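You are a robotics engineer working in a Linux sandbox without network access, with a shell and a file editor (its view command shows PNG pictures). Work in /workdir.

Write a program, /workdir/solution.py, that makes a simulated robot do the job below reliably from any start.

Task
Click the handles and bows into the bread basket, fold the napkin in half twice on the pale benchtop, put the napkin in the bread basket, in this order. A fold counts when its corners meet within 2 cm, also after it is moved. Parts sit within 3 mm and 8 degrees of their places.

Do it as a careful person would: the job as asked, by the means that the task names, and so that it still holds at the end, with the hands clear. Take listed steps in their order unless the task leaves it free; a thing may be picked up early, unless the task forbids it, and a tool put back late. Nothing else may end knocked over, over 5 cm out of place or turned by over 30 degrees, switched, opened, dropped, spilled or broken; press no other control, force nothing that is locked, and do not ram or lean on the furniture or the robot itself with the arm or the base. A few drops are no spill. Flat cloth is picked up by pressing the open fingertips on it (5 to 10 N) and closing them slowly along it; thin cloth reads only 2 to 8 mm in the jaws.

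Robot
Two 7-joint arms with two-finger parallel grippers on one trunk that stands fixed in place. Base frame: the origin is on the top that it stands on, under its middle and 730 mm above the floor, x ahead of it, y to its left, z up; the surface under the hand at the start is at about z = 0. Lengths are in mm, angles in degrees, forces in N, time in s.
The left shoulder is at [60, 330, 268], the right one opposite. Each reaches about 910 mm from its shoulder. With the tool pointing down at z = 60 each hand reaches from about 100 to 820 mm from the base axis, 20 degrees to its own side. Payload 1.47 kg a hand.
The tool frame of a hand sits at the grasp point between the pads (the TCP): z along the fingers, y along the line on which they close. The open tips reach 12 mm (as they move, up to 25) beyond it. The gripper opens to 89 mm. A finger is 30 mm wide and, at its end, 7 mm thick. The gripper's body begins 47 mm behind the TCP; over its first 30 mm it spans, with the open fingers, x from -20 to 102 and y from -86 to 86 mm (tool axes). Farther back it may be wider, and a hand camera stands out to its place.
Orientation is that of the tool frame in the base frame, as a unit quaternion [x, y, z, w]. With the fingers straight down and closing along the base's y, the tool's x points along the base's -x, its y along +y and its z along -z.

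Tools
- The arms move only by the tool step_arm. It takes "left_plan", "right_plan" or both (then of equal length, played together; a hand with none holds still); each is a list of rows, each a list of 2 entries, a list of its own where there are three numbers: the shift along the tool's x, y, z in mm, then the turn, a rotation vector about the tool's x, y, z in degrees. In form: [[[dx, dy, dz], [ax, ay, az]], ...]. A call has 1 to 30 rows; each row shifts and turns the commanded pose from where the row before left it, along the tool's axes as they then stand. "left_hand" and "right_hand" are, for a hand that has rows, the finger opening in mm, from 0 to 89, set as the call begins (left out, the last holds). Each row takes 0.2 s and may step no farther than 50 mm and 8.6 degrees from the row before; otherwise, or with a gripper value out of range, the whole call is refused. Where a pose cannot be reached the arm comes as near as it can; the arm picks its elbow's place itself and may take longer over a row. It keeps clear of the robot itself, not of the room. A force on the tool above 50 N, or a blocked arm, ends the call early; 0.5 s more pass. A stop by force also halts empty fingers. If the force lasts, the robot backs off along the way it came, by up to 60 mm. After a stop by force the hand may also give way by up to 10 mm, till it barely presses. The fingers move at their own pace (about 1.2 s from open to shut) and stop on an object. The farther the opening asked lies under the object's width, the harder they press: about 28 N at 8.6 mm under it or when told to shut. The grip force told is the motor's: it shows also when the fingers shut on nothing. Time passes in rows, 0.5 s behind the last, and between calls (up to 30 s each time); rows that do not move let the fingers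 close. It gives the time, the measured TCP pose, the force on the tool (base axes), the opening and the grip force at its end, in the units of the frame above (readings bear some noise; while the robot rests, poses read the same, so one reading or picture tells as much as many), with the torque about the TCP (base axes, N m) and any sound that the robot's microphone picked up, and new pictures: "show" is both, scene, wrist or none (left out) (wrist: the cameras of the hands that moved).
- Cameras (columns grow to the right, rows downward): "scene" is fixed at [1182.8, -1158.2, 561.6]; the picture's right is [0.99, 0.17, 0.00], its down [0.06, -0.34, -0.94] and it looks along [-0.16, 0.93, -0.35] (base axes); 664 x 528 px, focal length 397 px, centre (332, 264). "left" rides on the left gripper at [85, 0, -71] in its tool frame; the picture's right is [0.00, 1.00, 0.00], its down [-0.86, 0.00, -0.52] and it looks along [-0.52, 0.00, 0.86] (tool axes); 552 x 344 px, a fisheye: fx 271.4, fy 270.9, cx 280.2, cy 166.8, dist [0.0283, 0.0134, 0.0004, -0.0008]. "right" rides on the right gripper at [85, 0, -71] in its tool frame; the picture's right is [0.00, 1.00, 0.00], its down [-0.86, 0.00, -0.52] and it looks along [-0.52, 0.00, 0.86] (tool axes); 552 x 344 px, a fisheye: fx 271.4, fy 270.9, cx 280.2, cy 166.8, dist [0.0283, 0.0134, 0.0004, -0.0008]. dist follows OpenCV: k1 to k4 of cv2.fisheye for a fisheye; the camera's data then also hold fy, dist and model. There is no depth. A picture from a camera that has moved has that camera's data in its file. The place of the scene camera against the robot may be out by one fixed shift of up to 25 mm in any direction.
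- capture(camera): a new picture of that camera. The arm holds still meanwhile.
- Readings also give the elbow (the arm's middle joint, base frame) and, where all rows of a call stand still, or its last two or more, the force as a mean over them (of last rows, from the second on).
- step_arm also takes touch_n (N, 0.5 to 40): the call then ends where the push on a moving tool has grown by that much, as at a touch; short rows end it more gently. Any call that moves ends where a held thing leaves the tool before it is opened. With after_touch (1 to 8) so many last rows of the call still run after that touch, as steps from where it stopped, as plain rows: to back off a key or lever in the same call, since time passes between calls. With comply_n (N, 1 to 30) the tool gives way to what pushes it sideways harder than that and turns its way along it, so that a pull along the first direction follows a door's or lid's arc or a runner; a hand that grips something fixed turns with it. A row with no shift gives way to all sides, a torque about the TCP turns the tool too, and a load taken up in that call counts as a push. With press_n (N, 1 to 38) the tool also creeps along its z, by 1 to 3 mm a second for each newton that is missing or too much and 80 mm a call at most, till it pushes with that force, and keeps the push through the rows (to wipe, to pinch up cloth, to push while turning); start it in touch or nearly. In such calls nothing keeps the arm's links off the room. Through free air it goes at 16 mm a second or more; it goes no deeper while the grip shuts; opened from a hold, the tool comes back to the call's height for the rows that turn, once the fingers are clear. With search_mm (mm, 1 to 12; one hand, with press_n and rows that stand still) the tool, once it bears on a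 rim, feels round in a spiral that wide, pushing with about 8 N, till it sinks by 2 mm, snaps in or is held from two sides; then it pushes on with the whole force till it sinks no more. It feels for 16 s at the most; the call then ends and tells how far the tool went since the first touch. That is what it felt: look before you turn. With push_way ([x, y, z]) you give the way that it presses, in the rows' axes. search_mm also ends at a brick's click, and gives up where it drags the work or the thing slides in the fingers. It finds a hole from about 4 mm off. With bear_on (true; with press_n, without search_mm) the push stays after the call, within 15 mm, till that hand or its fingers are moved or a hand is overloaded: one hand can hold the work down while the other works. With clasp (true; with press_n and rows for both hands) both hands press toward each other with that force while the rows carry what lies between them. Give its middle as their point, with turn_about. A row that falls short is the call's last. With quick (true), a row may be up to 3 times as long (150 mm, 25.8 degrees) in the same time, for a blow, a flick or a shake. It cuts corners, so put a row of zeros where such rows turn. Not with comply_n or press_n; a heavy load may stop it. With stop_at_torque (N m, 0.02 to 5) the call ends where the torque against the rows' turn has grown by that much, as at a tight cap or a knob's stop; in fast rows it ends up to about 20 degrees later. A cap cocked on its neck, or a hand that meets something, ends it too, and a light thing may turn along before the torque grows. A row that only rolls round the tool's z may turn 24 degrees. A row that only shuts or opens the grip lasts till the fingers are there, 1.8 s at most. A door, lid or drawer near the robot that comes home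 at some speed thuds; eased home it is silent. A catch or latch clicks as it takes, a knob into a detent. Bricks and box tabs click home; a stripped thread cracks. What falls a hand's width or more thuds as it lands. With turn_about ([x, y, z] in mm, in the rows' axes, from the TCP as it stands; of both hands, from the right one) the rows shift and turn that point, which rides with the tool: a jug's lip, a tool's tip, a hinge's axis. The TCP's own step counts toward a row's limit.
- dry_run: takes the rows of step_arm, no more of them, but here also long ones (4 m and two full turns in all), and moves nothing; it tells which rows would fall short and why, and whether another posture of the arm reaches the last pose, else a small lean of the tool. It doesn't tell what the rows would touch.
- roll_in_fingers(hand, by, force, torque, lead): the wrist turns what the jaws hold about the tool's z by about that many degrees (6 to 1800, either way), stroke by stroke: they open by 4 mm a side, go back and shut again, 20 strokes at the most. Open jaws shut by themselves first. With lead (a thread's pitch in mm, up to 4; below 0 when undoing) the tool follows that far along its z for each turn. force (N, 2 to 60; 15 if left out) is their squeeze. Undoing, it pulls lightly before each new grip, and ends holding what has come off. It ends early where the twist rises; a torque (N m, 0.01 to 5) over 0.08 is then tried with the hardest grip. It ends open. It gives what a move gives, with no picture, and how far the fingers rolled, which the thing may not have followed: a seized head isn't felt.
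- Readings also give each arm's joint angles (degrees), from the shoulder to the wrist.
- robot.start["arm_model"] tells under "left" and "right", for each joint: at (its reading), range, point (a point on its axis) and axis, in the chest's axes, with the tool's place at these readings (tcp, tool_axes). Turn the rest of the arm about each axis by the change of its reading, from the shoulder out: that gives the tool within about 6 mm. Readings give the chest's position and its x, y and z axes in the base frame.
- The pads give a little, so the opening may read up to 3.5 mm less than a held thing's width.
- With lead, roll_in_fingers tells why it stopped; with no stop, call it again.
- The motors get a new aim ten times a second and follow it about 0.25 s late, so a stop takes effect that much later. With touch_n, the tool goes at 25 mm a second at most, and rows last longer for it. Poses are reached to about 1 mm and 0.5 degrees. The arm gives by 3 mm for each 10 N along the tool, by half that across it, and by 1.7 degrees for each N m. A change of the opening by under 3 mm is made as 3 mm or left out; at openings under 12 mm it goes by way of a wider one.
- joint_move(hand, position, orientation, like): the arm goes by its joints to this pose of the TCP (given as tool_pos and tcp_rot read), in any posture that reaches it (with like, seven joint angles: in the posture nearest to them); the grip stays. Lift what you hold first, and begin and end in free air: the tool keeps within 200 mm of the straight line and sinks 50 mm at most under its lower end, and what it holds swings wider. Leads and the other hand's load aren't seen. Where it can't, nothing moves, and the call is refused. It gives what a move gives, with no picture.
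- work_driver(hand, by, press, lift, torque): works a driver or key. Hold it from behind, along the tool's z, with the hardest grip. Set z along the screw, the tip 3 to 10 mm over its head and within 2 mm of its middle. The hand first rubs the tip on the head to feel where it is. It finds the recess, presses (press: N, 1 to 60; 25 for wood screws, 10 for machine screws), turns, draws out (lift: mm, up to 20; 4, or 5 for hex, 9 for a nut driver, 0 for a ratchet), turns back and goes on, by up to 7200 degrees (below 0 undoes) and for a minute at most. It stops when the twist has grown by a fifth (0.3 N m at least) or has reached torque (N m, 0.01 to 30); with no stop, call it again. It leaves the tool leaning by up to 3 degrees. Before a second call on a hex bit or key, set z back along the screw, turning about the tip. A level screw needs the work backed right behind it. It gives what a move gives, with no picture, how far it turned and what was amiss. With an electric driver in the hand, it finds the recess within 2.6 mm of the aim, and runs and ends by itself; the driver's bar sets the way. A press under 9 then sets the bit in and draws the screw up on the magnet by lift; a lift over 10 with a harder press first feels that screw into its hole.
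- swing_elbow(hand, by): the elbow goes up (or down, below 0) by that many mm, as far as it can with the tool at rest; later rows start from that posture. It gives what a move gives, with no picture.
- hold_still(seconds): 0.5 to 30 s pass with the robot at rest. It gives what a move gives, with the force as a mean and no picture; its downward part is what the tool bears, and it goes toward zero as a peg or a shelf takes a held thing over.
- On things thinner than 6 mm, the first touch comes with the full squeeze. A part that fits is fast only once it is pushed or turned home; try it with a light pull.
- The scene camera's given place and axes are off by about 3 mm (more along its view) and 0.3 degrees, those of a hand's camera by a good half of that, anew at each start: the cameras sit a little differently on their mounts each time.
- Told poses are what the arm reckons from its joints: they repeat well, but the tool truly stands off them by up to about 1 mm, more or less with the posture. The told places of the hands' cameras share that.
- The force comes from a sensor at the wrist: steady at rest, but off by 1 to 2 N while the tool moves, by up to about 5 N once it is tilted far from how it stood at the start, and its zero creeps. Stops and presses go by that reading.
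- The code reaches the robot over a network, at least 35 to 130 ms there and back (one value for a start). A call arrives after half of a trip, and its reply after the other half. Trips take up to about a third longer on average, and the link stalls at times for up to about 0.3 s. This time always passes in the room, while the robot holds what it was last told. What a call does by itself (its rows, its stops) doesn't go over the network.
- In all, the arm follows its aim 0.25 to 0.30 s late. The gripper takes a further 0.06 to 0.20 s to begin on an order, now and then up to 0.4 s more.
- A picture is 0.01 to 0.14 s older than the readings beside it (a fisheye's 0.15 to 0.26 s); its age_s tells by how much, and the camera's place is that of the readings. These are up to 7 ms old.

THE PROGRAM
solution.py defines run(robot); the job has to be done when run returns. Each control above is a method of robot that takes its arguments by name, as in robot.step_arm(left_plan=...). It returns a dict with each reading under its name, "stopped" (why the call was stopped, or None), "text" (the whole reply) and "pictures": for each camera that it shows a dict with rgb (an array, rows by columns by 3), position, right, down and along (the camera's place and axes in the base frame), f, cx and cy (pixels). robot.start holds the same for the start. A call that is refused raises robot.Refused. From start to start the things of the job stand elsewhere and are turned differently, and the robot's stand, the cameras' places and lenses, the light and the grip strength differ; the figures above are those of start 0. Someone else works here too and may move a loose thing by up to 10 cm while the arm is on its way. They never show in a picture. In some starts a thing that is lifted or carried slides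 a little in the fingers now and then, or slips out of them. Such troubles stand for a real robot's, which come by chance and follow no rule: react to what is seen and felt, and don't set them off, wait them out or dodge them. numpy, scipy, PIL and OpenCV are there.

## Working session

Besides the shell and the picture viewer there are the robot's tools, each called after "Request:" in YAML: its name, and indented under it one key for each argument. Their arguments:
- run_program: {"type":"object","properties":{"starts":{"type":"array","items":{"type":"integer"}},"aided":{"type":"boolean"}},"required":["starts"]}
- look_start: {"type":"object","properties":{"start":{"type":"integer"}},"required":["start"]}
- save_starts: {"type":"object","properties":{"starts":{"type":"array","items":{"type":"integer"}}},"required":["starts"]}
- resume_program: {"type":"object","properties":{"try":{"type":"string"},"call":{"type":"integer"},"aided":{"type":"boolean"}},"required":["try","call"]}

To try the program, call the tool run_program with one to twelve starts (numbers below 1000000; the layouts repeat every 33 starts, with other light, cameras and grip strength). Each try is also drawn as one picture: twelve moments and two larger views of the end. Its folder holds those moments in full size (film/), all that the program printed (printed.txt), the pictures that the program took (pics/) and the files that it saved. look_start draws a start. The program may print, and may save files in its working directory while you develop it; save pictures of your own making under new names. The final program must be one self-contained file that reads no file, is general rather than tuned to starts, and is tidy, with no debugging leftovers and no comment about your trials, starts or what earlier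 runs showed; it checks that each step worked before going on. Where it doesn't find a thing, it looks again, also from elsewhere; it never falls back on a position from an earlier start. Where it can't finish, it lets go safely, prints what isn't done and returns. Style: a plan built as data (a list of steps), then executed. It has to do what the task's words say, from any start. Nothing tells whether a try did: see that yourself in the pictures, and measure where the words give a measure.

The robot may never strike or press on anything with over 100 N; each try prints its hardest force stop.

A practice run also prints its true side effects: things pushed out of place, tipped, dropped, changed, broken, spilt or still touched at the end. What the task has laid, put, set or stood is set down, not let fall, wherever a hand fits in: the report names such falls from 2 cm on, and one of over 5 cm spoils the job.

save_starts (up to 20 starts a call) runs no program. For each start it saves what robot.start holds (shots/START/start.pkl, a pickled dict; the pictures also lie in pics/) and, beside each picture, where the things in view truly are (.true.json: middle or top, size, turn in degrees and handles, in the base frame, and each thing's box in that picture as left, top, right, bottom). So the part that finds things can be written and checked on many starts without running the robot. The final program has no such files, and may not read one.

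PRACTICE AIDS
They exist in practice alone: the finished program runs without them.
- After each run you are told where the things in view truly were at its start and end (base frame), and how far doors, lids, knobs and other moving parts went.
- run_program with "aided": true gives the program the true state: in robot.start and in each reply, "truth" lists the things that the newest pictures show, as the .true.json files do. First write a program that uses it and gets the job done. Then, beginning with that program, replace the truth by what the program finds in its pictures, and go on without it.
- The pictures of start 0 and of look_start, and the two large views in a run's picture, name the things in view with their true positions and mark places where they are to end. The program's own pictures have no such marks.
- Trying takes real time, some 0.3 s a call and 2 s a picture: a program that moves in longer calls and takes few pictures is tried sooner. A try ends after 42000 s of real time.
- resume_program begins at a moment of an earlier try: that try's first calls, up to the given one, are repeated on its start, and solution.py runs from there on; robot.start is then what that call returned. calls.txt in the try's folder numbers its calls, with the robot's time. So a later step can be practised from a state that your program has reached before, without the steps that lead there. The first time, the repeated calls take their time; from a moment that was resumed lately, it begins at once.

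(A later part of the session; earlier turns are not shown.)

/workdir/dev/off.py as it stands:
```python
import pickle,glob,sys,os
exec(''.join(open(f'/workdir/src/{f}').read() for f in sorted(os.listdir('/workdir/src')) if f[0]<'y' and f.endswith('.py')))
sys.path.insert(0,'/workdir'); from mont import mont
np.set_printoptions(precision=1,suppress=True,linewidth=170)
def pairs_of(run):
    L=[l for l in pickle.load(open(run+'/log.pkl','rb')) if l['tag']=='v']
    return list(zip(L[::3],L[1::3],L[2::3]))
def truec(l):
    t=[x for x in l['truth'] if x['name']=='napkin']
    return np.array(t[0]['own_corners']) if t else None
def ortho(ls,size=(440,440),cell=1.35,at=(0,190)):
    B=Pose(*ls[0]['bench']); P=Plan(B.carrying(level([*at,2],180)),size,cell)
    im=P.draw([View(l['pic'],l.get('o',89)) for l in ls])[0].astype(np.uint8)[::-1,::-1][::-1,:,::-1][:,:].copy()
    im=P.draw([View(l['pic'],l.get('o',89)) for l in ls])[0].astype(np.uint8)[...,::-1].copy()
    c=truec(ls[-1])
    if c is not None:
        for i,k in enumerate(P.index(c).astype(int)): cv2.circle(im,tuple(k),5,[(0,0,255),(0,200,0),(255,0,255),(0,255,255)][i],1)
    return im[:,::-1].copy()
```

```bash
cd /workdir && cat src/d_view.py src/e_napsee.py src/x_steps.py src/z_run.py
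```

```text
# ---------------------------------------------------------------- pictures

CAMERA = Pose(np.array([85, 0, -71]), np.array([[0, -0.857, -0.515], [1, 0, 0], [0, -0.515, 0.857]]))      # in the tool frame


class View:
    """A hand camera's picture with its place."""

    def __init__(self, picture, opening, mount=level([0, 0, 0], 0)):
        self.rgb = picture["rgb"].astype(np.float32)
        self.eye = Pose(np.array(picture["position"], float),
                        np.transpose([picture["right"], picture["down"], picture["along"]])).carrying(mount)
        self.focal = np.array([picture["f"], picture.get("fy", picture["f"])])
        self.centre = np.array([picture["cx"], picture["cy"]])
        self.dist = picture["dist"]
        self.tones = np.dstack([log_ratio(self.rgb, 1, 2), np.log(self.rgb.mean(-1) + 6)])      # warmth and brightness
        self.free = np.ones(self.rgb.shape[:2], np.float32)      # where the hand itself isn't in the way
        half, tip, tool = opening / 2, tip_depth(opening), self.eye.carrying(CAMERA.inverse())
        finger = [(x, y, z) for x in (-16, 16) for y, z in ((half, tip), (half + 8, tip), (half, -40), (half + 20, -25))]
        knuckle = [(x, y, z) for x in (-22, 22) for y, z in ((half, -28), (half + 20, -30), (0, -50), (52 + opening / 3, -58), (0, -70))]
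        for part, side in itertools.product((finger, knuckle), (1, -1)):
            self.hide(tool.to_base(np.multiply(part, [1, side, 1])))

    def hide(self, points):
        """Leaves out the part of the picture that some points span."""
        hull = cv2.convexHull(self.pixels(points).astype(np.int32))
        cv2.polylines(cv2.fillPoly(self.free, [hull], 0), [hull], True, 0, 10)

    def spread(self, angle):
        return 1 + sum(k * angle ** (2 * i + 2) for i, k in enumerate(self.dist))

    def pixels(self, points):
        own = self.eye.to_own(points)
        off = norm(own[..., :2]) + 1e-9
        angle = np.arctan2(off, own[..., 2])
        return self.centre + self.focal * own[..., :2] * (angle * self.spread(angle) / off)[..., None]

    def rays(self, pixels):
        flat = (np.asarray(pixels, float) - self.centre) / self.focal
        off = angle = norm(flat) + 1e-9
        for _ in range(6):
            angle = off / self.spread(angle)
        own = np.concatenate([flat * (np.sin(angle) / off)[..., None], np.cos(angle)[..., None]], -1)
        return own @ self.eye.R.T

    def on_level(self, pixels, z):
        rays = self.rays(pixels)
        return self.eye.p + rays * ((z - self.eye.p[2]) / np.minimum(rays[..., 2:], -1e-3))

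    def sample(self, points, image=None):
        """The picture's values at a grid of points; zero outside it."""
        at = self.pixels(points).astype(np.float32)
        return cv2.remap(self.rgb if image is None else image, at[..., 0], at[..., 1], cv2.INTER_LINEAR)


class Plan:
    """A level grid of points, for redrawing views as seen from straight above."""

    def __init__(self, frame, size, cell):
        self.frame, self.cell = frame, cell
        self.half = np.array(size) / 2
        x, y = np.meshgrid(*(np.arange(-h, h + cell / 2, cell) for h in self.half))
        self.points = frame.to_base(np.dstack([x, y, 0 * x]))

    def place(self, column_row):
        flat = np.asarray(column_row, float) * self.cell - self.half
        return self.frame.to_base(np.concatenate([flat, 0 * flat[..., :1]], -1))

    def index(self, points):
        return (self.frame.to_own(points)[..., :2] + self.half) / self.cell

    def disc(self, radius):
        size = 2 * round(radius / self.cell) + 1
        return cv2.getStructuringElement(cv2.MORPH_ELLIPSE, (size, size))

    def grow(self, mask, radius):
        change = cv2.dilate if radius > 0 else cv2.erode
        return change(mask.astype(np.uint8), self.disc(abs(radius))) > 0

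    def draw(self, views):
        """Each point's colour from the view that is nearest to it, and where any view shows it."""
        rgb, best = np.zeros(self.points.shape, np.float32), np.full(self.points.shape[:2], np.inf)
        for view in views:
            far = np.where(view.sample(self.points, view.free) > 0.99, norm(self.points - view.eye.p), np.inf)
            rgb[far < best] = view.sample(self.points)[far < best]
            best = np.minimum(best, far)
        return rgb, np.isfinite(best)


def log_ratio(rgb, over, under):
    return np.log((rgb[..., over] + 6) / (rgb[..., under] + 6))


def blur(image, sigma):
    return cv2.GaussianBlur(np.asarray(image, np.float32), (0, 0), sigma)


def largest(mask):
    labels, count = ndimage.label(mask)
    return labels == 1 + np.argmax(np.bincount(labels.ravel(), minlength=2)[1:]) if count else mask


# ---------------------------------------------------------------- seeing the napkin

NAPKIN = 306              # its side
CHECKS = 32               # of its gingham, along a side
CHECK = NAPKIN / CHECKS


class Corner(NamedTuple):
    p: np.ndarray
    inward: float         # heading of the line that halves it
    parity: int           # neighbouring corners differ in it
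    score: float


class Cloth:
    """The napkin's outline and corners, as some views show them."""

    def __init__(self, views, frame, size=(620, 620), cell=1.5):
        self.plan = plan = Plan(frame.lifted_to(2), size, cell)
        rgb, self.seen = plan.draw(views)
        blue = blur(log_ratio(rgb, 2, 0), 0.7)
        dots = np.where(plan.grow(self.seen, -4), blur(blue, 2.5 / cell) - blur(blue, 7 / cell), 0)
        lit = rgb.sum(-1) > 0.22 * np.median(rgb.sum(-1)[self.seen])
        dots = lit & (dots > 0.07) & (blue > np.median(blue[self.seen]) + 0.05) & (log_ratio(rgb, 2, 1) > -0.05)
        dots &= ~plan.grow(log_ratio(rgb, 0, 1) > np.median(log_ratio(rgb, 0, 1)[self.seen]) + 0.3, 7)
        core = largest(plan.grow(plan.grow(plan.grow(dots, 14), -26), 12))
        if core.sum() * cell ** 2 < 6000:
            raise Setback("the napkin is not in view")
        ring = plan.grow(core, 45) & ~plan.grow(core, 20) & self.seen & lit
        bench, dark = np.median(blue[ring]), np.percentile(blue[core], 88)
        self.tone = np.where(self.seen & lit & plan.grow(core, 25), (blue - bench) / (dark - bench), 0).clip(0, 1.1)
        pale = np.percentile(self.tone[plan.grow(core, -5)], 12)
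        mask = largest(plan.grow(plan.grow((self.tone > max(0.55 * pale, 0.07)) | core, -3), 3))
        self.mask = ndimage.binary_fill_holes(plan.grow(plan.grow(mask, 8), -8))
        contour = max(cv2.findContours(self.mask.astype(np.uint8), cv2.RETR_EXTERNAL, cv2.CHAIN_APPROX_NONE)[0], key=len)
        self.outline = plan.place(contour[:, 0])
        self.area = self.mask.sum() * cell ** 2
        self.middle = plan.points[self.mask].mean(0)
        self.whole = self.seen[plan.grow(self.mask, 8)].all() and not self.mask[[0, -1]].any() and not self.mask[:, [0, -1]].any()

    def values(self, image, points):
        column, row = np.moveaxis(self.plan.index(points), -1, 0)
        return ndimage.map_coordinates(image.astype(float), [row, column], order=1)

    def count_checks(self, start, end):
        """Points along the weave, and a count that goes up by one with each check and is whole on the lines between them."""
        along = np.arange(apart(start, end))
        band = level(start, heading(end - start)).to_base(np.dstack(np.broadcast_arrays(along[:, None], np.arange(-9, 10), 0)))
        tone = self.values(self.tone, band).mean(1)[5:-5]
        wave = (tone - ndimage.gaussian_filter1d(tone, CHECK)) * np.exp(-1j * np.pi * along[5:-5] / CHECK)
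        phase = np.unwrap(np.angle(ndimage.gaussian_filter1d(wave, CHECK, mode="constant")))
        return band[:, 9], along / CHECK + np.pad(phase[7:-7], 12, mode="edge") / np.pi + 0.5

    def centre_line_end(self, corner, neighbour):
        """The point of the centre line, by the count of the checks, near the side that leaves a hem at this corner."""
        along = unit(neighbour.p - corner.p)
        depth = np.cross(UP, along) * np.sign(np.cross(along, way(corner.inward))[2])
        rim = self.outline[apart(self.outline, corner.p + NAPKIN / 2 * depth).argmin()]
        start = corner.p + 22 * along
        points, count = self.count_checks(start, start + 190 * unit(at_height(rim - corner.p, 0)))
        return points[np.abs(count - round(count[0]) - CHECKS / 2).argmin()]

    def halfway(self, point, yaw):
        """The point on the line between checks that halves the napkin along a heading through a point."""
        line = point + np.outer(range(-200, 200), way(yaw))
        points, count = self.count_checks(*line[self.values(self.mask, line) > 0.5][[0, -1]])
        return points[np.abs(count - round(count[[0, -1]].mean())).argmin()]

    def tips(self):
        """The points of the outline that jut out."""
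        reach = apart(self.outline, self.middle)
        return self.outline[reach == ndimage.maximum_filter1d(reach, 60, mode="wrap")]

    def rectangle(self, yaw):
        """The pose and size of the tightest rectangle round the napkin, with its x axis near a heading."""
        def extent(angle):
            own = level([0, 0, 0], angle).to_own(self.outline)[:, :2]
            return np.percentile(own, 4, 0), np.percentile(own, 96, 0)

        angle = min(yaw + np.arange(-45, 45, 0.5), key=lambda angle: np.subtract(*extent(angle)).prod())
        low, high = extent(angle)
        return level(turn([0, 0, angle]) @ at_height((low + high) / 2, 0), angle), high - low

    def pinch_near(self, point):
        """A pinch near a point of the rim, with its ridge along the weave; where there is room, well clear of all hems."""
        for depth in (40, 22):
            inner = self.plan.points[self.plan.grow(self.mask, -depth)]
            if len(inner):
                p = inner[apart(inner, point).argmin()]
                if apart(p, point) < 1.7 * depth:
                    break
        down, across = np.gradient(blur(self.tone, 1))
        near = apart(self.plan.points, p) < 22
        weave = np.degrees(np.angle(((across + 1j * down)[near] ** 4).sum())) / 4 + heading(self.plan.frame.R[:, 0])
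        rim = heading(self.outline[apart(self.outline, p).argmin()] - p) + 90
        return Pinch(at_height(p, 0), rim + wrap(weave - rim, 90))

    def corners(self):
        """The places where the outline and the checks look like a corner of the napkin, best first."""
        plan, reach = self.plan, round(30 / self.plan.cell)
        image = (np.sqrt(self.tone) * 0.5 + self.mask * 0.25 + self.tone * 0.25).astype(np.float32)
        x, y = np.meshgrid(*[np.arange(-reach, reach + 1) * plan.cell] * 2)
        best, kind = np.zeros(image.shape, np.float32), np.zeros(image.shape + (2,), int)
        padded = np.pad(image, reach)
        for angle, phases in itertools.product(range(0, 360, 8), itertools.product((0, 1), (0, 1))):
            sides = [x * way(angle + a)[0] + y * way(angle + a)[1] for a in (-45, 45)]
            a, b = ((side // CHECK + phase + 1) % 2 for side, phase in zip(sides, phases))
            model = blur((0.5 + 0.1 * (a + b) + 0.3 * a * b) * (sides[0] > 0) * (sides[1] > 0), 1.6 / plan.cell)
            weight = np.exp(-(np.hypot(sides[0] - 6, sides[1] - 6) / 21) ** 4).astype(np.float32)
            weight /= weight.sum()
            model = model - (model * weight).sum()
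            if phases == (0, 0):
                mean = cv2.matchTemplate(padded, weight, cv2.TM_CCORR)
                spread = np.sqrt(np.maximum(cv2.matchTemplate(padded ** 2, weight, cv2.TM_CCORR) - mean ** 2, 0.01))
            match = cv2.matchTemplate(padded, model * weight, cv2.TM_CCORR) / spread / np.sqrt((model ** 2 * weight).sum())
            kind[match > best] = angle, sum(phases) % 2
            best = np.maximum(best, match)
        best[~plan.grow(plan.grow(self.seen, -10) & self.mask, 8)] = 0
        peaks = np.argwhere((best == ndimage.maximum_filter(best, 2 * reach + 1)) & (best > 0.7))
        found = [Corner(plan.points[r, c], heading(plan.frame.R[:, 0]) + kind[r, c, 0], kind[r, c, 1], best[r, c]) for r, c in peaks]
        return sorted(found, key=lambda corner: -corner.score)


def meeting(eyes, points):
    """The point nearest to the lines from some eyes through some points, and how far it misses them."""
    across = [np.eye(3) - np.outer(ray, ray) for ray in unit(np.array(points) - eyes)]
    p = np.linalg.solve(sum(across), sum(A @ eye for A, eye in zip(across, eyes)))
    return p, max(norm(A @ (p - eye)) for A, eye in zip(across, eyes))


def cloth_height(views, p):
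    """How high the cloth lies at a place: there its checks agree best between the views."""
    patch = Plan(level(at_height(p, 0), 0), (28, 28), 1).points

    def likeness(z):
        images = [log_ratio(view.sample(patch + z * UP), 2, 0).ravel() for view in views
                  if view.sample(patch + z * UP, view.free).min() > 0.9]
        matches = [unit(a - a.mean()) @ unit(b - b.mean()) for a, b in itertools.combinations(images, 2)]
        return np.mean(matches or [-1])

    return max(range(-4, 40), key=likeness)


def agreeing(views, frame, size=(620, 620)):
    """The corners that two or more views show at the same place; the cleanest and flattest first."""
    sightings, found = [], []
    for view in views:
        with contextlib.suppress(Setback):
            sightings += [(corner, view.eye.p) for corner in Cloth([view], frame, size).corners()]
    for first, _ in sorted(sightings, key=lambda sighting: -sighting[0].score):
        same = [(corner, eye) for corner, eye in sightings if corner.parity == first.parity
                and abs(wrap(corner.inward - first.inward)) < 20 and apart(corner.p, first.p) < 18]
        if len(same) > 1 and all(apart(first.p, corner.p) > 25 for corner in found):
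            corners, eyes = zip(*same)
            p, miss = meeting(np.array(eyes), [corner.p for corner in corners])
            inward = first.inward + np.mean([wrap(corner.inward - first.inward) for corner in corners])
            score = np.mean([corner.score for corner in corners]) - 0.004 * max(0, p[2] - 5)
            if miss < 4 and score > 0.9:
                bulk = cloth_height(views, p + 40 * way(inward))
                found.append(Corner(at_height(p, 0), inward, first.parity, score - 0.003 * max(0, bulk - 9)))
    return sorted(found, key=lambda corner: -corner.score)


# ---------------------------------------------------------------- the plan

class Step(NamedTuple):
    goal: str
    work: Callable        # does the step
    check: Callable       # raises Setback if the result isn't right
    recover: Callable     # frees the hands after a setback
    tries: int
    back: int = 0         # how many steps to go back after a setback


def make_plan(scene, parts, napkin):
    return [
        Step("find the things on the bench", scene.survey, scene.check_found, parts.let_go, tries=3),
        *[Step(f"click in the {seat.name}", functools.partial(parts.click_in, seat),
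               functools.partial(parts.check_clicked, seat), parts.recover, tries=16) for seat in SEATS],
        Step("spread the napkin", napkin.spread, napkin.check_spread, napkin.put_down, tries=12),
        Step("fold the napkin in half", napkin.fold_once, napkin.check_strip, napkin.put_down, tries=6, back=1),
        Step("fold it in half again", napkin.fold_again, napkin.check_square, napkin.put_down, tries=5, back=2),
        Step("lay it in the basket", napkin.put_in_basket, napkin.check_in_basket, napkin.put_down, tries=3, back=3),
    ]


def execute(rig, plan):
    """Works through the steps; gives those that remain undone."""
    index, setbacks = 0, [0] * len(plan)
    while index < len(plan):
        step = plan[index]
        rig.begin_try(again=setbacks[index] > 0)
        try:
            step.work()
            step.check()
            print(f"done: {step.goal}")
            index += 1
        except Setback as setback:
            print(f"setback ({step.goal}): {setback}")
            with contextlib.suppress(Setback):
                step.recover()
            setbacks[index] += 1
            if setbacks[index] >= step.tries:
                break
            index -= step.back
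    return plan[index:]


def run(robot):
    scene = Scene(Rig(robot))
    parts, napkin = PartsWork(scene), NapkinWork(scene)
    undone = execute(scene.rig, make_plan(scene, parts, napkin))
    if undone:
        with contextlib.suppress(Setback):
            parts.let_go()
        print("not done: " + "; ".join(step.goal for step in undone))
```

```bash
cd /workdir && cat src/h_scene.py; cat mk.sh nl.sh; cat dev/g5.py dev/nlog.py dev/plog.py dev/dbg.py dev/ts.py
```

```text
# ---------------------------------------------------------------- the scene

class Grip(NamedTuple):
    """A way to hold a part, in the part's frame."""
    point: tuple          # where the fingers take it
    turns: list           # that take x to a line on which they may close, with their costs
    most_roll: int        # how far the hand may be rolled about that line against the pegs
    width: float          # the jaws read up to a quarter less
    opening: float        # with which they come and go
    face: np.ndarray      # points round the grip on which a pad may bear
    holds: list           # where the point may lie on the pads: off their middle and back from their tips
    under: float = np.inf      # the height that the fingertips have to stay under


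class Kind(NamedTuple):
    name: str
    grips: list           # the best first
    shape: np.ndarray     # points on its outside
    rests: dict           # the tilts at which it may be let go on the bench, with their costs
    pegs: list            # where they begin
    doubt: tuple          # how far they may be off when it is held: along the rim and across it

    @property
    def box(self):
        return Box(level((self.shape.max(0) + self.shape.min(0)) / 2, 0), np.ptp(self.shape, axis=0) / 2)


FIRM = 4      # the cost of a grip that just bears setting a part in
STALK = np.outer((-4, -2, 0, 2, 4), UP)
BY_TOP = Grip((0, 0, 48.5), [(turn([angle, 0, 0]) @ turn([0, 0, 90]), abs(angle) / 10) for angle in (0, 20, -20)], 40,
              11, 34, np.zeros((1, 3)), [(0, 14)])
BY_FOOT = Grip((40, 0, 12), [(np.eye(3), 0)], 120, 14, 30, STALK, [(0, 6), (10.5, 3.7), (-10.5, 3.7), (0, 3)])
BY_ROPE = Grip((0, 0, 48.5), [(turn([0, 90, 0]), FIRM)], 180, 11, 40, np.zeros((1, 3)), [(0, 10), (0, 5), (0, 2)])
BY_SIDES = Grip((0, 0, 0), [(turn([0, 0, 90]), 0)], 40, 18, 50, STALK, [(0, 9)])
BY_LOOPS = Grip((0, 0, 0), [(np.eye(3), 0)], 180, BOW_LENGTH, 58, np.array([(0, y, z) for y in range(-9, 10, 2) for z in (-3, -1, 1, 3)]),
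                list(itertools.product((0, 6, -6, 11, -11, 15, -15), (8, 6.5, 5, 3.5, 2, 0, -2))))
BY_STEM = Grip((0, 0, -8), [(turn([0, 0, angle]), FIRM) for angle in range(0, 180, 30)], 180, 12, 24, STALK,
               list(itertools.product((0, 12, -12), (8, 5, 2, 0))), under=-4.5)
HANDLE = Kind("handle", [BY_TOP, BY_FOOT, BY_ROPE], ARCH, {HANDLE_REST: 0}, [(-40, 0, 0), (40, 0, 0)], (6, 3.5))
TWINE_BOW = Kind("bow", [BY_LOOPS, BY_STEM], BOW, {66: 0, 78: 0, 90: 1, 100: 10, 180: 30}, [(0, 0, -12)], (3, 5))
PEG_LENGTH = 11


class Seat:
    def __init__(self, name, kind, place):
        self.name, self.kind, self.place = name, kind, place      # place: of its part, in the basket's frame


SEATS = [Seat(f"{name} handle", HANDLE, level([x, 0, RIM_Z], 90)) for name, x in (("left", RIM), ("right", -RIM))] + [
    Seat(f"{name} bow", TWINE_BOW, level([x, RIM, RIM_Z + 12], 0)) for name, x in (("left", 70), ("middle", 0), ("right", -70))]
RACK = [level([x, 0, 22], 90) for x in (-60, -110)]      # the handles on the board
BOARD_BOXES = [Box(level([0, 0, 4], 0), (130, 60, 4)), Box(level([50, 0, 11], 0), (57, 47, 11)), Box(level([-85, 0, 11], 0), (37, 52, 11))]
BASKET_BOXES = [Box(level([0, 0, 0], 0), (125, 125, 4))] + [
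    Box(level(RIM * way(yaw) + RIM_Z / 2 * UP, yaw), (7.5, 125, RIM_Z / 2)) for yaw in (0, 90, 180, 270)]
LOOKOUTS = [(u, depth, 0) for depth in (200, 450) for u in (-340, 340, 0)]      # from these all of the bench is seen
CLOSE_UP = ((-70, -25), (70, -25), (0, 45))                                       # the camera's shifts for a look in depth
SWEEP = ((-70, -55), (70, -55), (70, 55), (-70, 55))


class Scene:
    """Finds things and keeps where they were last seen."""

    def __init__(self, rig):
        self.rig = rig
        self.board = self.basket = self.napkin_at = self.heap = None
        self.rack, self.racked = list(RACK), list(RACK)      # where on the board handles may stand, and where they do
        self.bows, self.filled = [], []                      # the loose bows, and the seats with a part

    @property
    def yaw(self):
        return heading(self.rig.bench.R[:, 0])

    @property
    def area(self):
        """The frame, on the bench's front edge, of the free part beside the basket."""
        bench = self.rig.bench
        basket, board = bench.to_own([self.basket.p, self.board.p])[:, 0]
        return bench.shifted((basket + 310 * np.sign(board - basket)) * bench.R[:, 0])

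    def basket_gap(self, points):
        return np.abs(self.basket.to_own(points)[..., :2]).max(-1) - 125

    def mark(self, without=None):
        """Tells the rig what stands on the bench, but for the part at a pose."""
        groups = [(self.board, BOARD_BOXES), (self.basket, BASKET_BOXES)] + [(bow, [TWINE_BOW.box]) for bow in self.bows]
        groups += [(self.board.carrying(place), [HANDLE.box]) for place in self.racked]
        groups += [(self.basket.carrying(seat.place), [seat.kind.box]) for seat in self.filled]
        self.rig.boxes = [Box(frame.carrying(box.pose), box.half) for frame, boxes in groups for box in boxes
                          if without is None or len(boxes) > 1 or norm(frame.p - without.p) > 10]
        self.rig.boxes += [self.heap] if self.heap else []

    def forget_heap(self):
        self.heap = None
        self.mark()

    def places(self, *first):
        """Where to look for a thing: at these places, then all over the bench."""
        return [at_height(p, 0) for p in first] + list(self.rig.bench.to_base(LOOKOUTS))

    def find_bench(self):
        """Finds the bench's front edge and its ends; if need be, the hands turn their cameras."""
        rig = self.rig
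        views = [View(rig.robot.start["pictures"][arm.name], arm.opening) for arm in rig.arms]
        for lean in (-25, 50, 0):
            bench, score = locate(views, BENCH_EDGES, level([450, 0, 0], 90), (1900, 1300), np.arange(-60, 61, 2))
            if score > 0.1:
                rig.bench = bench
                return
            rig.glide_all({arm: [turned(arm.pose, [0, lean, 0])] for arm in rig.arms})
            views += [rig.see(arm) for arm in rig.arms]
        raise Setback("the bench's edge is not in view")

    def survey(self):
        """Finds the bench and what is on it, and how the cameras sit on the hands."""
        self.find_bench()
        views, middle = [], self.rig.bench.carrying(level([0, 300, 0], 0))
        for row in np.reshape(self.places(), (2, -1, 3)):
            for place in row:
                with contextlib.suppress(Setback):
                    views += self.rig.look(place, 400)
            self.board, board = locate(views, BOARD_EDGES, middle, (1200, 640), np.arange(0, 360, 4))
            self.basket, basket = locate(views, BASKET_EDGES, middle, (1200, 640), np.arange(-45, 45, 3))
            if min(board, basket) > 0.35:
                break
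        self.napkin_at = middle.p
        with contextlib.suppress(Setback):
            pose, size = Cloth(views, middle, (1200, 640), 2).rectangle(self.yaw)
            self.napkin_at, self.heap = pose.p, Box(pose, (*size / 2, 40))
        self.mark()
        self.find_board()
        views = self.find_basket()
        self.basket = max((turned(self.basket, [0, 0, yaw]) for yaw in (0, 90, 180, 270)),
                          key=lambda pose: sum(dark_spot(views, p)[1] for p in pose.to_base(HOLES)))
        self.mark()
        for arm in sorted(self.rig.arms, key=lambda arm: arm.parked):
            views = []
            for yaw, distance in ((0, 240), (120, 330), (240, 280)):
                with contextlib.suppress(Setback):
                    views += self.rig.look(at_height(self.basket.p, RIM_Z), distance, arms=[arm], yaws=range(yaw, yaw + 90, 30))
            arm.mount = true_mount(views, self.basket)

    def check_found(self):
        if self.basket_gap(self.board.p) < 50:
            raise Setback("the basket and the board are not told apart")

    def find(self, name, edges, last, turns, distance, **how):
        """The pose of a thing and a view from right above it."""
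        places = self.places(last.p)
        while places and len(places) < 12:
            place = places.pop(0)
            with contextlib.suppress(Setback):
                views = self.rig.look(place, distance, **how)
                pose, score = locate(views, edges, Pose(place, last.R), (700, 700), turns)
                if score > 0.35 and apart(pose.p, place) < 50:
                    return pose, views
                places[:0] = [pose.p] if score > 0.35 else []
            distance = 340
        raise Setback(f"the {name} is nowhere to be seen")

    def find_board(self, **how):
        self.board, views = self.find("handle board", BOARD_EDGES, self.board, np.arange(0, 360, 4), 270, **how)
        self.mark()
        return views

    def find_basket(self, **how):
        self.basket, views = self.find("basket", BASKET_EDGES, self.basket, np.arange(-45, 45, 3), 330, shifts=((0, -40), (0, 60)), **how)
        self.mark()
        return views

    def find_seat(self, seat, arm, yaw):
        """Finds the basket and then, from close by, where exactly a seat's holes are."""
        self.find_basket(arms=[arm])
        holes = self.basket.to_base(seat.place.to_base(seat.kind.pegs))
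        with contextlib.suppress(Setback):
            views = self.rig.look(holes.mean(0), 210, arms=[arm], yaws=yaw + np.array([0, -30, 30, -60, 60]))
            spots, depths = zip(*(dark_spot(views, p) for p in holes))
            if min(depths) > DARK:
                self.basket = self.basket.shifted(np.mean(spots - holes, 0))

    def find_racked(self, **how):
        """Finds the board; a handle stands in its rack where no hole is seen empty. Of holes out of view nothing new is known."""
        views = self.find_board(**how)
        depths = [max(dark_spot(views, p)[1] for p in self.board.carrying(place).to_base(HANDLE.pegs)) for place in self.rack]
        self.racked = [place for place, depth in zip(self.rack, depths)
                       if depth < 0.4 and (depth > 0 or any(place is known for known in self.racked))]
        self.mark()

    def fallen_handle_near(self, place, distance, reach, least):
        views = self.rig.look(place, distance, SWEEP if distance > 250 else CLOSE_UP)
        for view, seat in itertools.product(views, self.filled):
            view.hide(self.basket.carrying(seat.place).to_base(seat.kind.shape))
        guesses = [locate([view], ARCH_EDGES, level(place, 0), (2 * reach, 2 * reach), np.arange(0, 360, 10))[0] for view in views]
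        handle, score = max((handle_at(views, guess) for guess in guesses), key=lambda found: found[1])
        if score < least:
            raise Setback("no handle lies there")
        return handle

    def find_fallen_handle(self, *first):
        """It is plain to see on the bench and in the basket, but faint on the board's wood."""
        plain = [(place, 280, 0.4) for place in self.places(*first, self.board.p, self.basket.p)]
        for place, reach, least in plain + [(self.board.p, 140, 0.2)]:
            with contextlib.suppress(Setback):
                handle = self.fallen_handle_near(place, 310, reach, least)
                return self.fallen_handle_near(at_height(handle.p, 0), 230, 80, least)
        raise Setback("the fallen handle is nowhere to be seen")

    def look_at_bows(self, place, distance):
        """Brings the loose bows round a place up to date; gives the bows, loose or not, that are close to it."""
        views = self.rig.look(place, distance, SWEEP if distance > 250 else CLOSE_UP)
        seen = [bow for bow in bows_in(views) if apart(bow.p, place) < 0.7 * distance]
        seated = [self.basket.to_base(seat.place.p) for seat in self.filled]
        self.bows = [bow for bow in self.bows if apart(bow.p, place) > 0.25 * distance and all(apart(bow.p, new.p) > 20 for new in seen)]
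        self.bows += [bow for bow in seen if all(norm(bow.p - p) > 30 for p in seated)]
        self.mark()
        return [bow for bow in seen if apart(bow.p, place) < 60]

    def find_bows(self, *first):
        """Looks round till it knows of a loose bow."""
        for place in self.places(*first, self.board.to_base([60, 0, 0]), self.basket.p):
            if not self.bows:
                with contextlib.suppress(Setback):
                    self.look_at_bows(place, 320)
        if not self.bows:
            raise Setback("no loose bow is to be seen")


#!/bin/bash
cd /workdir; cat src/[a-y]_*.py "$@" > solution.py; python3 -m py_compile solution.py
python3 dev/undef.py
#!/bin/bash
r=$1; shift
for s in "$@"; do echo "=== $s"; sed '/^AGAIN/,$d' runs/${r}_start$s/log.txt | grep -v "let go\|^done" | sed 's/^ *//; s/, /,/g' | cut -c1-190; done
@logged
def run(robot):
    global N_
    rig=Rig(robot); sc=Scene(rig); W=PartsWork(sc); N=N_=NapkinWork(sc); napkin_log(N); TAG[0]='survey'; sc.survey(); TAG[0]='v'
    sc.filled=list(SEATS); sc.racked=[]; sc.mark(); limit(rig,820)
    v=int(round(abs(robot.start['left_tool_pos'][0])*10))%3==0; print('lead' if v else 'both',ints(rig.bench.to_own([a.base for a in rig.arms])))
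    if v: lead(N)
    plan=make_plan(sc,W,N)[6:]; plan=plan[:1]+[lenient(s) for s in plan[1:]]
    while not execute(rig,plan) and rig.reply['t']<600: print('AGAIN')
def gaps(c):
    d=norm(c[:,None]-c); return d[np.triu_indices(4,1)].round().astype(int).tolist()
def wrapm(obj,name,after=None,before=None):
    f=getattr(obj,name)
    def g(*a,**k):
        if before: before(*a,**k)
        r=f(*a,**k)
        if after: after(r,*a,**k)
        return r
    setattr(obj,name,g)
def ints(x): return str(np.round(x).astype(int).tolist()).replace(' ','')
def napkin_log(N):
    rig=N.rig; G=globals()
    def tru():
        try: c=tc(rig); return f"t{rig.reply['t']:.0f} n{len(LOG)} "+ints(rig.bench.to_own(c))+' d'+ints(gaps(c))
        except IndexError: return 'not in truth'
    wrapm(N,'look',lambda r,*a: print('  NAP',tru(),'area %.2f'%(N.cloth.area/NAPKIN**2),'rect',ints(N.cloth.rectangle(N.scene.yaw)[1])))
    ag=G['agreeing']
    def lag(*a):
        cs=ag(*a); print('   seen',[(which(rig,c.p),round(float(c.score),3)) for c in cs]); return cs
    G['agreeing']=lag
    wrapm(N,'gather',lambda r,g,w,to=0: print('   pinch',w,[(a.name[0],which(rig,p.p),ints(rig.bench.to_own(p.p)[:2]),a.opening) for a,p in g.items()]))
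    wrapm(N,'take_pair',lambda h,*k,**kw: print('   pair span %.0f'%h.span,list(h.facings.values()),[a.opening for a in rig.arms]))
    wrapm(N,'hang',lambda *k: print('   hung span %.0f'%apart(N.left.pose.p,N.right.pose.p),[a.opening for a in rig.arms],'t%.0f'%rig.reply['t']))
    wrapm(N,'draw_out',None,lambda *k: print('   draw out'))
    wrapm(N,'let_go',None,lambda arms,*k,**kw: print('   let go',[(a.name[0],a.opening,round(tilt(-a.pose.R[:,2]))) for a in arms]))
    def snap(tag,arm):
        rig.see(arm); print('   '+tag,tru())
    def lay(paths,pause):
        N.carry({arm: path[:pause] for arm, path in paths.items()}, stride=15)
        rig.play({arm: [STILL] * 3 for arm in paths}); snap('hanging',list(paths)[0])
        N.carry({arm: path[pause:] for arm, path in paths.items()}, stride=15); snap('landed',list(paths)[0])
        N.let_go(list(paths))
    N.lay=lay
class TimeUp(Exception): pass
def limit(rig,t):
    call=rig.call
    def c(control,**a):
        if rig.reply['t']>t: raise TimeUp()
        return call(control,**a)
    rig.call=c
def lead(N):
    def both(grips):
        rig=N.rig; A,B=sorted(grips,key=lambda a:rig.bench.to_own(grips[a].p)[1])
        N.gather(grips,40,to=14)
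        rig.play({B:[STILL]*4},press_n=7); rig.wait(B,1,opening=0,press_n=7); rig.glide(B,grips[B].lifted_to(44),stride=8)
        N.gather({A:grips[A]},44); print('   lead',B.opening)
    N.pinch_both_layers=both
def lenient(step):
    def check():
        try: step.check()
        except Setback as e:
            print('  check:',e)
            if 'measures' in str(e) and step.goal.endswith('half') and max(N_.cloth.rectangle(N_.scene.yaw)[1]-[340,195])>0: raise
    return step._replace(check=check)
# ---- dev logging for real-scene runs
import sys
TRUTH={}
def _see(self,arm):
    r=self.robot.capture(camera=arm.name); self.truth=r.get('truth') or []; self.pic=r['pictures'][arm.name]
    for n in {t['name'] for t in self.truth}: TRUTH[n]=[t for t in self.truth if t['name']==n]
    LOG.append(dict(tag=TAG[0],pic=self.pic,truth=self.truth,t=self.reply['t'],bench=tuple(self.bench) if self.bench else None,o=arm.opening,arm=arm.name,tool=tuple(arm.pose),mount=tuple(arm.mount)))
    return View(self.pic,arm.opening,arm.mount)
Rig.see=_see; TAG=['']; OUT={}
def I(v): return str(np.round(v).astype(int).tolist()).replace(' ','')
def F(v): return str(np.round(np.asarray(v,float),1).tolist()).replace(' ','')
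def err(name,pose,period=360):
    ts=[t for t in TRUTH.get(name,[]) if 'centre' in t]
    if not ts: return '?'
    t=min(ts,key=lambda t:apart(t['centre'],pose.p)); return F(pose.to_own(t['centre'])[:2])+'y%.1f'%wrap(t['yaw']-heading(pose.R[:,0]),period)
def berr(b):
    ts=TRUTH.get('twine bow',[])
    if not ts: return '?'
    c=b.to_base([0,0,-9.5]); t=min(ts,key=lambda t:norm(t['centre']-c))
    return 't%.0f(%d) d%s y%.0f'%(tilt(b.R[:,2]),t['tilt'],F(t['centre']-c),wrap(t['yaw']-heading(b.R[:,0]),180))
CALLS=[]
class Recorder:
    def __init__(self,robot): self.robot,self.start,self.Refused=robot,robot.start,robot.Refused
    def __getattr__(self,name):
        def f(**a):
            try: r=getattr(self.robot,name)(**a)
            except self.Refused as e: CALLS.append((name,a,str(e))); raise
            CALLS.append((name,a,r)); return r
        return f
def logged(fn):
    def run(robot):
        out=sys.stdout; sys.stdout=open('log.txt','w',buffering=1); t0=time.process_time()
        for t in robot.start.get('truth') or []: TRUTH.setdefault(t['name'],[]).append(t)
        try: guarded(fn)(Recorder(robot))
        finally:
            print('cpu %.0f'%(time.process_time()-t0)); pickle.dump(LOG,open('log.pkl','wb')); pickle.dump(OUT,open('out.pkl','wb')); pickle.dump((robot.start,CALLS),open('calls.pkl','wb')); sys.stdout=out
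    return run
# ---- dev helpers
import pickle, time
np.set_printoptions(precision=1,suppress=True,linewidth=170)
def extra(l):
    return [x[:200] for x in l['text'].split('\n') if not x.startswith(('left_','right_','t:','chest')) and 'joints allow' not in x and 'stops so far' not in x]
def say(arm,tag=''):
    l=arm.rig.reply
    print(tag,arm.name[0],'t',l['t'],'p',arm.pose.p,'F',arm.force,'o',arm.opening,'g',arm.read('gripper_force'),extra(l) or '')
def true_bench(truth):
    t=[t for t in truth if t['name']=='pale benchtop'][0]
    f=level(t['top'],t['yaw']); return level(f.to_base([0,-400,0]),t['yaw'])
def find(truth,name): return [t for t in truth if t['name']==name]
def true_basket(truth):
    t=[t for t in truth if t['name']=='bread basket' and 'centre' in t][0]
    return level(at_height(t['centre'],0),t['yaw'])
def nap(rig,cam='scene',tag='',quiet=False):
    for c in [cam,'scene','right','left']:
        T=rig.robot.capture(camera=c)['truth']; t=find(T,'napkin')
        if t: break
    t=t[0]; c=np.array(t['own_corners'])
    if not quiet: print('  NAP',tag,rig.bench.to_own(c).round().astype(int).tolist(),'open',t['lies_open'],'top',t['top_z'],'sides',norm(c-np.roll(c,-1,0)).round().astype(int).tolist())
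    return c
def lookdown(rig,target,h=430,arms=None,alone=True):
    best=None
    for arm in arms or rig.arms:
        for y in range(0,360,30):
            R=pointing(y,-31); c=np.array([target[0],target[1],h])+way(y)*h*0.25
            P=Pose(c-R@[85,0,-71],R); s=arm.strain(P)
            if best is None or s<best[0]: best=(s,arm,P)
    rig.travel(best[1],best[2],alone=alone); return best[1]
MODEL={'left': {'at': [27.25, 6.54, 11.41, 88.71, -1.3, 84.89, -141.3], 'range': [[-175.0, 175.0], [-116.0, 118.0], [-175.0, 175.0], [-3.0, 181.0], [-175.0, 175.0], [-95.0, 178.0], [-175.0, 175.0]], 'point': [[60.0, 330.0, 0.0], [60.0, 330.0, 0.0], [89.7, 314.7, 291.1], [130.4, 282.1, 285.3], [403.1, 65.8, 331.9], [403.1, 65.8, 331.9], [462.4, 18.3, 234.9]], 'axis': [[0.0, 0.0, -1.0], [0.4579, 0.889, 0.0], [-0.1012, 0.0521, -0.9935], [0.6235, 0.7815, -0.0225], [-0.7773, 0.6227, 0.0892], [0.6252, 0.7804, 0.0], [0.0001, -0.0001, 1.0]], 'slides': [False, False, False, False, False, False, False], 'tcp': [462.4, 18.3, 85.1], 'tool_axes': [[-1.0, 0.0, 0.0001], [0.0, 1.0, 0.0001], [-0.0001, 0.0001, -1.0]]}, 'right': {'at': [-62.59, -25.86, 42.03, 118.72, 17.11, 81.45, 153.72], 'range': [[-175.0, 175.0], [-116.0, 118.0], [-175.0, 175.0], [-3.0, 181.0], [-175.0, 175.0], [-95.0, 178.0], [-175.0, 175.0]], 'point': [[60.0, -330.0, 0.0], [60.0, -330.0, 0.0], [1.2, -216.5, 263.7], [48.5, -231.5, 280.7], [372.5, -365.2, 303.2], [372.5, -365.2, 303.2], [440.7, -398.8, 206.2]], 'axis': [[0.0, 0.0, 1.0], [0.8878, 0.4603, 0.0], [-0.2008, 0.3873, 0.8998], [0.3821, 0.8767, -0.2921], [0.8876, -0.4362, -0.1482], [0.4409, 0.8975, -0.0011], [0.0, -0.0012, -1.0]], 'slides': [False, False, False, False, False, False, False], 'tcp': [440.7, -399.0, 56.4], 'tool_axes': [[-1.0, -0.0021, 0.0], [-0.0021, 1.0,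 -0.0012], [0.0, -0.0012, -1.0]]}}
def resumed(robot,bench=None):
    robot.start.setdefault('arm_model',MODEL)
    if 'left_tool_pos' not in robot.start:
        r=robot.hold_still(seconds=0.5); r.pop('pictures',None); robot.start.update(r)
    rig=Rig(robot)
    T=sum([robot.capture(camera=c)['truth'] for c in ('scene','left','right')],[]) if bench is None else None
    rig.bench=true_bench(T) if bench is None else level(level(bench[:2]+[0],bench[2]).to_base([0,-400,0]),bench[2])
    return rig
LOG=[]
def hook(rig):
    cap=rig.robot.capture
    def see(arm):
        r=cap(camera=arm.name); rig.truth=r.get('truth'); rig.pic=r['pictures'][arm.name]; return View(rig.pic)
    rig.see=see
def keep(rig,tag,**kw):
    LOG.append(dict(tag=tag,pic=rig.pic,truth=rig.truth,t=rig.reply['t'],bench=tuple(rig.bench),**kw)); pickle.dump(LOG,open('log.pkl','wb'))
def tc(rig,tag=None):
    t=find(rig.truth,'napkin')[0]; c=np.array(t['own_corners'])
    if tag: print('  NAP',tag,rig.bench.to_own(c).round().astype(int).tolist(),t['lies_open'],'top',t['top_z'],'sides',norm(c-np.roll(c,-1,0)).round().astype(int).tolist())
    return c
_call=Rig.call; QUIET=False
def _loud(self,control,**a):
    r=_call(self,control,**a)
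    if r['stopped'] and not (a.get('touch_n') and 'as was asked' in str(r['stopped'])) and 'it sank and bears' not in str(r['stopped']) and not (QUIET and 'left the tool' in r['stopped']): print('   !!',control,r['t'],r['stopped'][:150])
    return r
Rig.call=_loud
def guarded(fn):
    def run(robot):
        try: fn(robot)
        except Exception as e:
            import traceback; print('EXC',repr(e)[:200],[(f.name,f.lineno) for f in traceback.extract_tb(e.__traceback__)[1:]])
    return run
def cs(rig,tag,cam='left'):
    for c in (cam,'scene'):
        r=rig.robot.capture(camera=c); t=find(r['truth'],'napkin')
        if t: break
    c=rig.bench.to_own(np.array(t[0]['own_corners']))
    print(f'  {tag:8s}',str(c.round().astype(int).tolist()).replace(' ',''),'tips',[str(rig.bench.to_own(a.pose.to_base([0,0,25])).round().astype(int).tolist()).replace(' ','')+f'o{a.opening}' for a in rig.arms if not a.parked])
    return c
class TrueScene:
    def __init__(self,rig,T,handles=False):
        self.rig=rig; self.basket=true_basket(T) if any('centre' in t for t in find(T,'bread basket')) else rig.bench.carrying(level([310,215,0],0)); b=find(T,'handle board'); self.board=level(at_height(b[0]['centre'],0),b[0]['yaw']) if b else rig.bench.carrying(level([-320,160,0],0))
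        self.napkin_at=np.array(find(T,'napkin')[0]['centre'],float) if find(T,'napkin') else rig.bench.to_base([0,330,0]); self.yaw=heading(rig.bench.R[:,0]); self.area=rig.bench
        k=self.basket
        self.boxes=[Box(self.board.lifted_to(11),(130,60,11))]+[Box(k.carrying(level(turn([0,0,a])@[117.5,0,23],a)),(7.5,125,23)) for a in(0,90,180,270)]
        self.boxes+=[Box(k.carrying(level([x,0,73],0)),(7,47,28)) for x in(-117.5,117.5)]+[Box(k.carrying(level([0,117.5,54],0)),(95,11,9))]
        rig.boxes=self.boxes
    def forget_heap(self): pass
    def find_basket(self): pass
    def places(self,*f): return [at_height(p,0) for p in f]+list(self.rig.bench.to_base(LOOKOUTS))
    def basket_gap(self,p): return np.abs(self.basket.to_own(p)[...,:2]).max(-1)-125
def fullstart(robot):
    rig=Rig(robot); T=robot.start['truth']; rig.bench=true_bench(T); import sys; sys.stdout=open('log.txt','w',buffering=1)
    cap=robot.capture
    def see(arm):
        r=cap(camera=arm.name); rig.truth=r.get('truth'); rig.pic=r['pictures'][arm.name]; keep(rig,'v',o=arm.opening); return View(rig.pic,arm.opening)
    rig.see=see
    return rig,TrueScene(rig,T)
def which(rig,p):
    if not find(rig.truth,"napkin"): return "?"
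    c=tc(rig); d=apart(c,p); return f'c{d.argmin()}:{d.min():.0f}'
def rescene(robot,bench=(559,36,135)):
    robot.start.setdefault('arm_model',MODEL); r=robot.hold_still(seconds=0.5); r.pop('pictures',None); robot.start.update(r)
    rig=Rig(robot); B=rig.bench=level([*bench[:2],0],bench[2]); k=B.to_base([310,215,23])
    T=[dict(name='bread basket',centre=k,yaw=bench[2])]; cap=robot.capture
    def see(arm):
        r=cap(camera=arm.name); rig.truth=r.get('truth'); rig.pic=r['pictures'][arm.name]; keep(rig,'v',o=arm.opening); return View(rig.pic,arm.opening)
    rig.see=see
    return rig,TrueScene(rig,T)
def c4(rig,tag,cam='right'):
    for c in (cam,'scene'):
        r=rig.robot.capture(camera=c); t=find(r['truth'],'napkin')
        if t: break
    c=rig.bench.to_own(np.array(t[0]['own_corners'])); d=norm(c[:,None]-c)
    print(f'  {tag:8s}',str(c.round().astype(int).tolist()).replace(' ',''),'max %.0f'%d.max(),[a.opening for a in rig.arms if not a.parked])
    return c
```

```bash
cd /workdir; cat dev/nv.py; cat dev/ed.py
```

```text
exec(open('/workdir/dev/off.py').read())
import re,functools
@functools.cache
def logof(run,s): return pickle.load(open(f'/workdir/runs/{run}_start{s}/log.pkl','rb'))
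def states(run,s):
    out=[]
    for l in open(f'/workdir/runs/{run}_start{s}/log.txt'):
        if l.startswith('AGAIN'): break
        m=re.match(r'\s*NAP t(\d+) n(\d+) .* area ([\d.]+)',l)
        if m: out.append((int(m[1]),int(m[2]),float(m[3])))
    return out
def entries(run,s,n):
    L=logof(run,s); ls=[L[n-1]]
    for l in L[n-2::-1][:2]:
        if l['arm']==ls[0]['arm'] and np.abs(l['tool'][1]-ls[0]['tool'][1]).max()<0.03 and ls[0]['t']-l['t']<5: ls.insert(0,l)
        else: break
    return ls
def views_of(ls): return [View(l['pic'],l['o'],Pose(*l['mount'])) for l in ls]
def picture(ls,size=(440,400),cell=1.4,at=(0,180),text='',marks=()):
    B=Pose(*ls[0]['bench']); P=Plan(B.carrying(level([*at,2],0)),size,cell)
    im=P.draw(views_of(ls))[0].astype(np.uint8)[...,::-1].copy(); c=truec(ls[-1])
    if c is not None:
        for i,k in enumerate(P.index(c).astype(int)): cv2.circle(im,tuple(map(int,k)),5,[(0,0,255),(0,200,0),(255,0,255),(0,255,255)][i],1)
    for p in marks: cv2.drawMarker(im,tuple(map(int,P.index(p))),(0,0,0),cv2.MARKER_TILTED_CROSS,8,1)
    im=im[::-1].copy(); cv2.putText(im,text,(3,13),0,0.45,(0,0,255),1); return im
def sheet(ims,cols,name):
    ims=ims+[np.zeros_like(ims[0])]*(-len(ims)%cols)
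    cv2.imwrite(f'/workdir/v/{name}.png',np.vstack([np.hstack(ims[i:i+cols]) for i in range(0,len(ims),cols)]))
def edit(f,*pairs):
    s=open(f).read()
    for a,b in pairs:
        assert a in s,a
        s=s.replace(a,b)
    open(f,'w').write(s)
```

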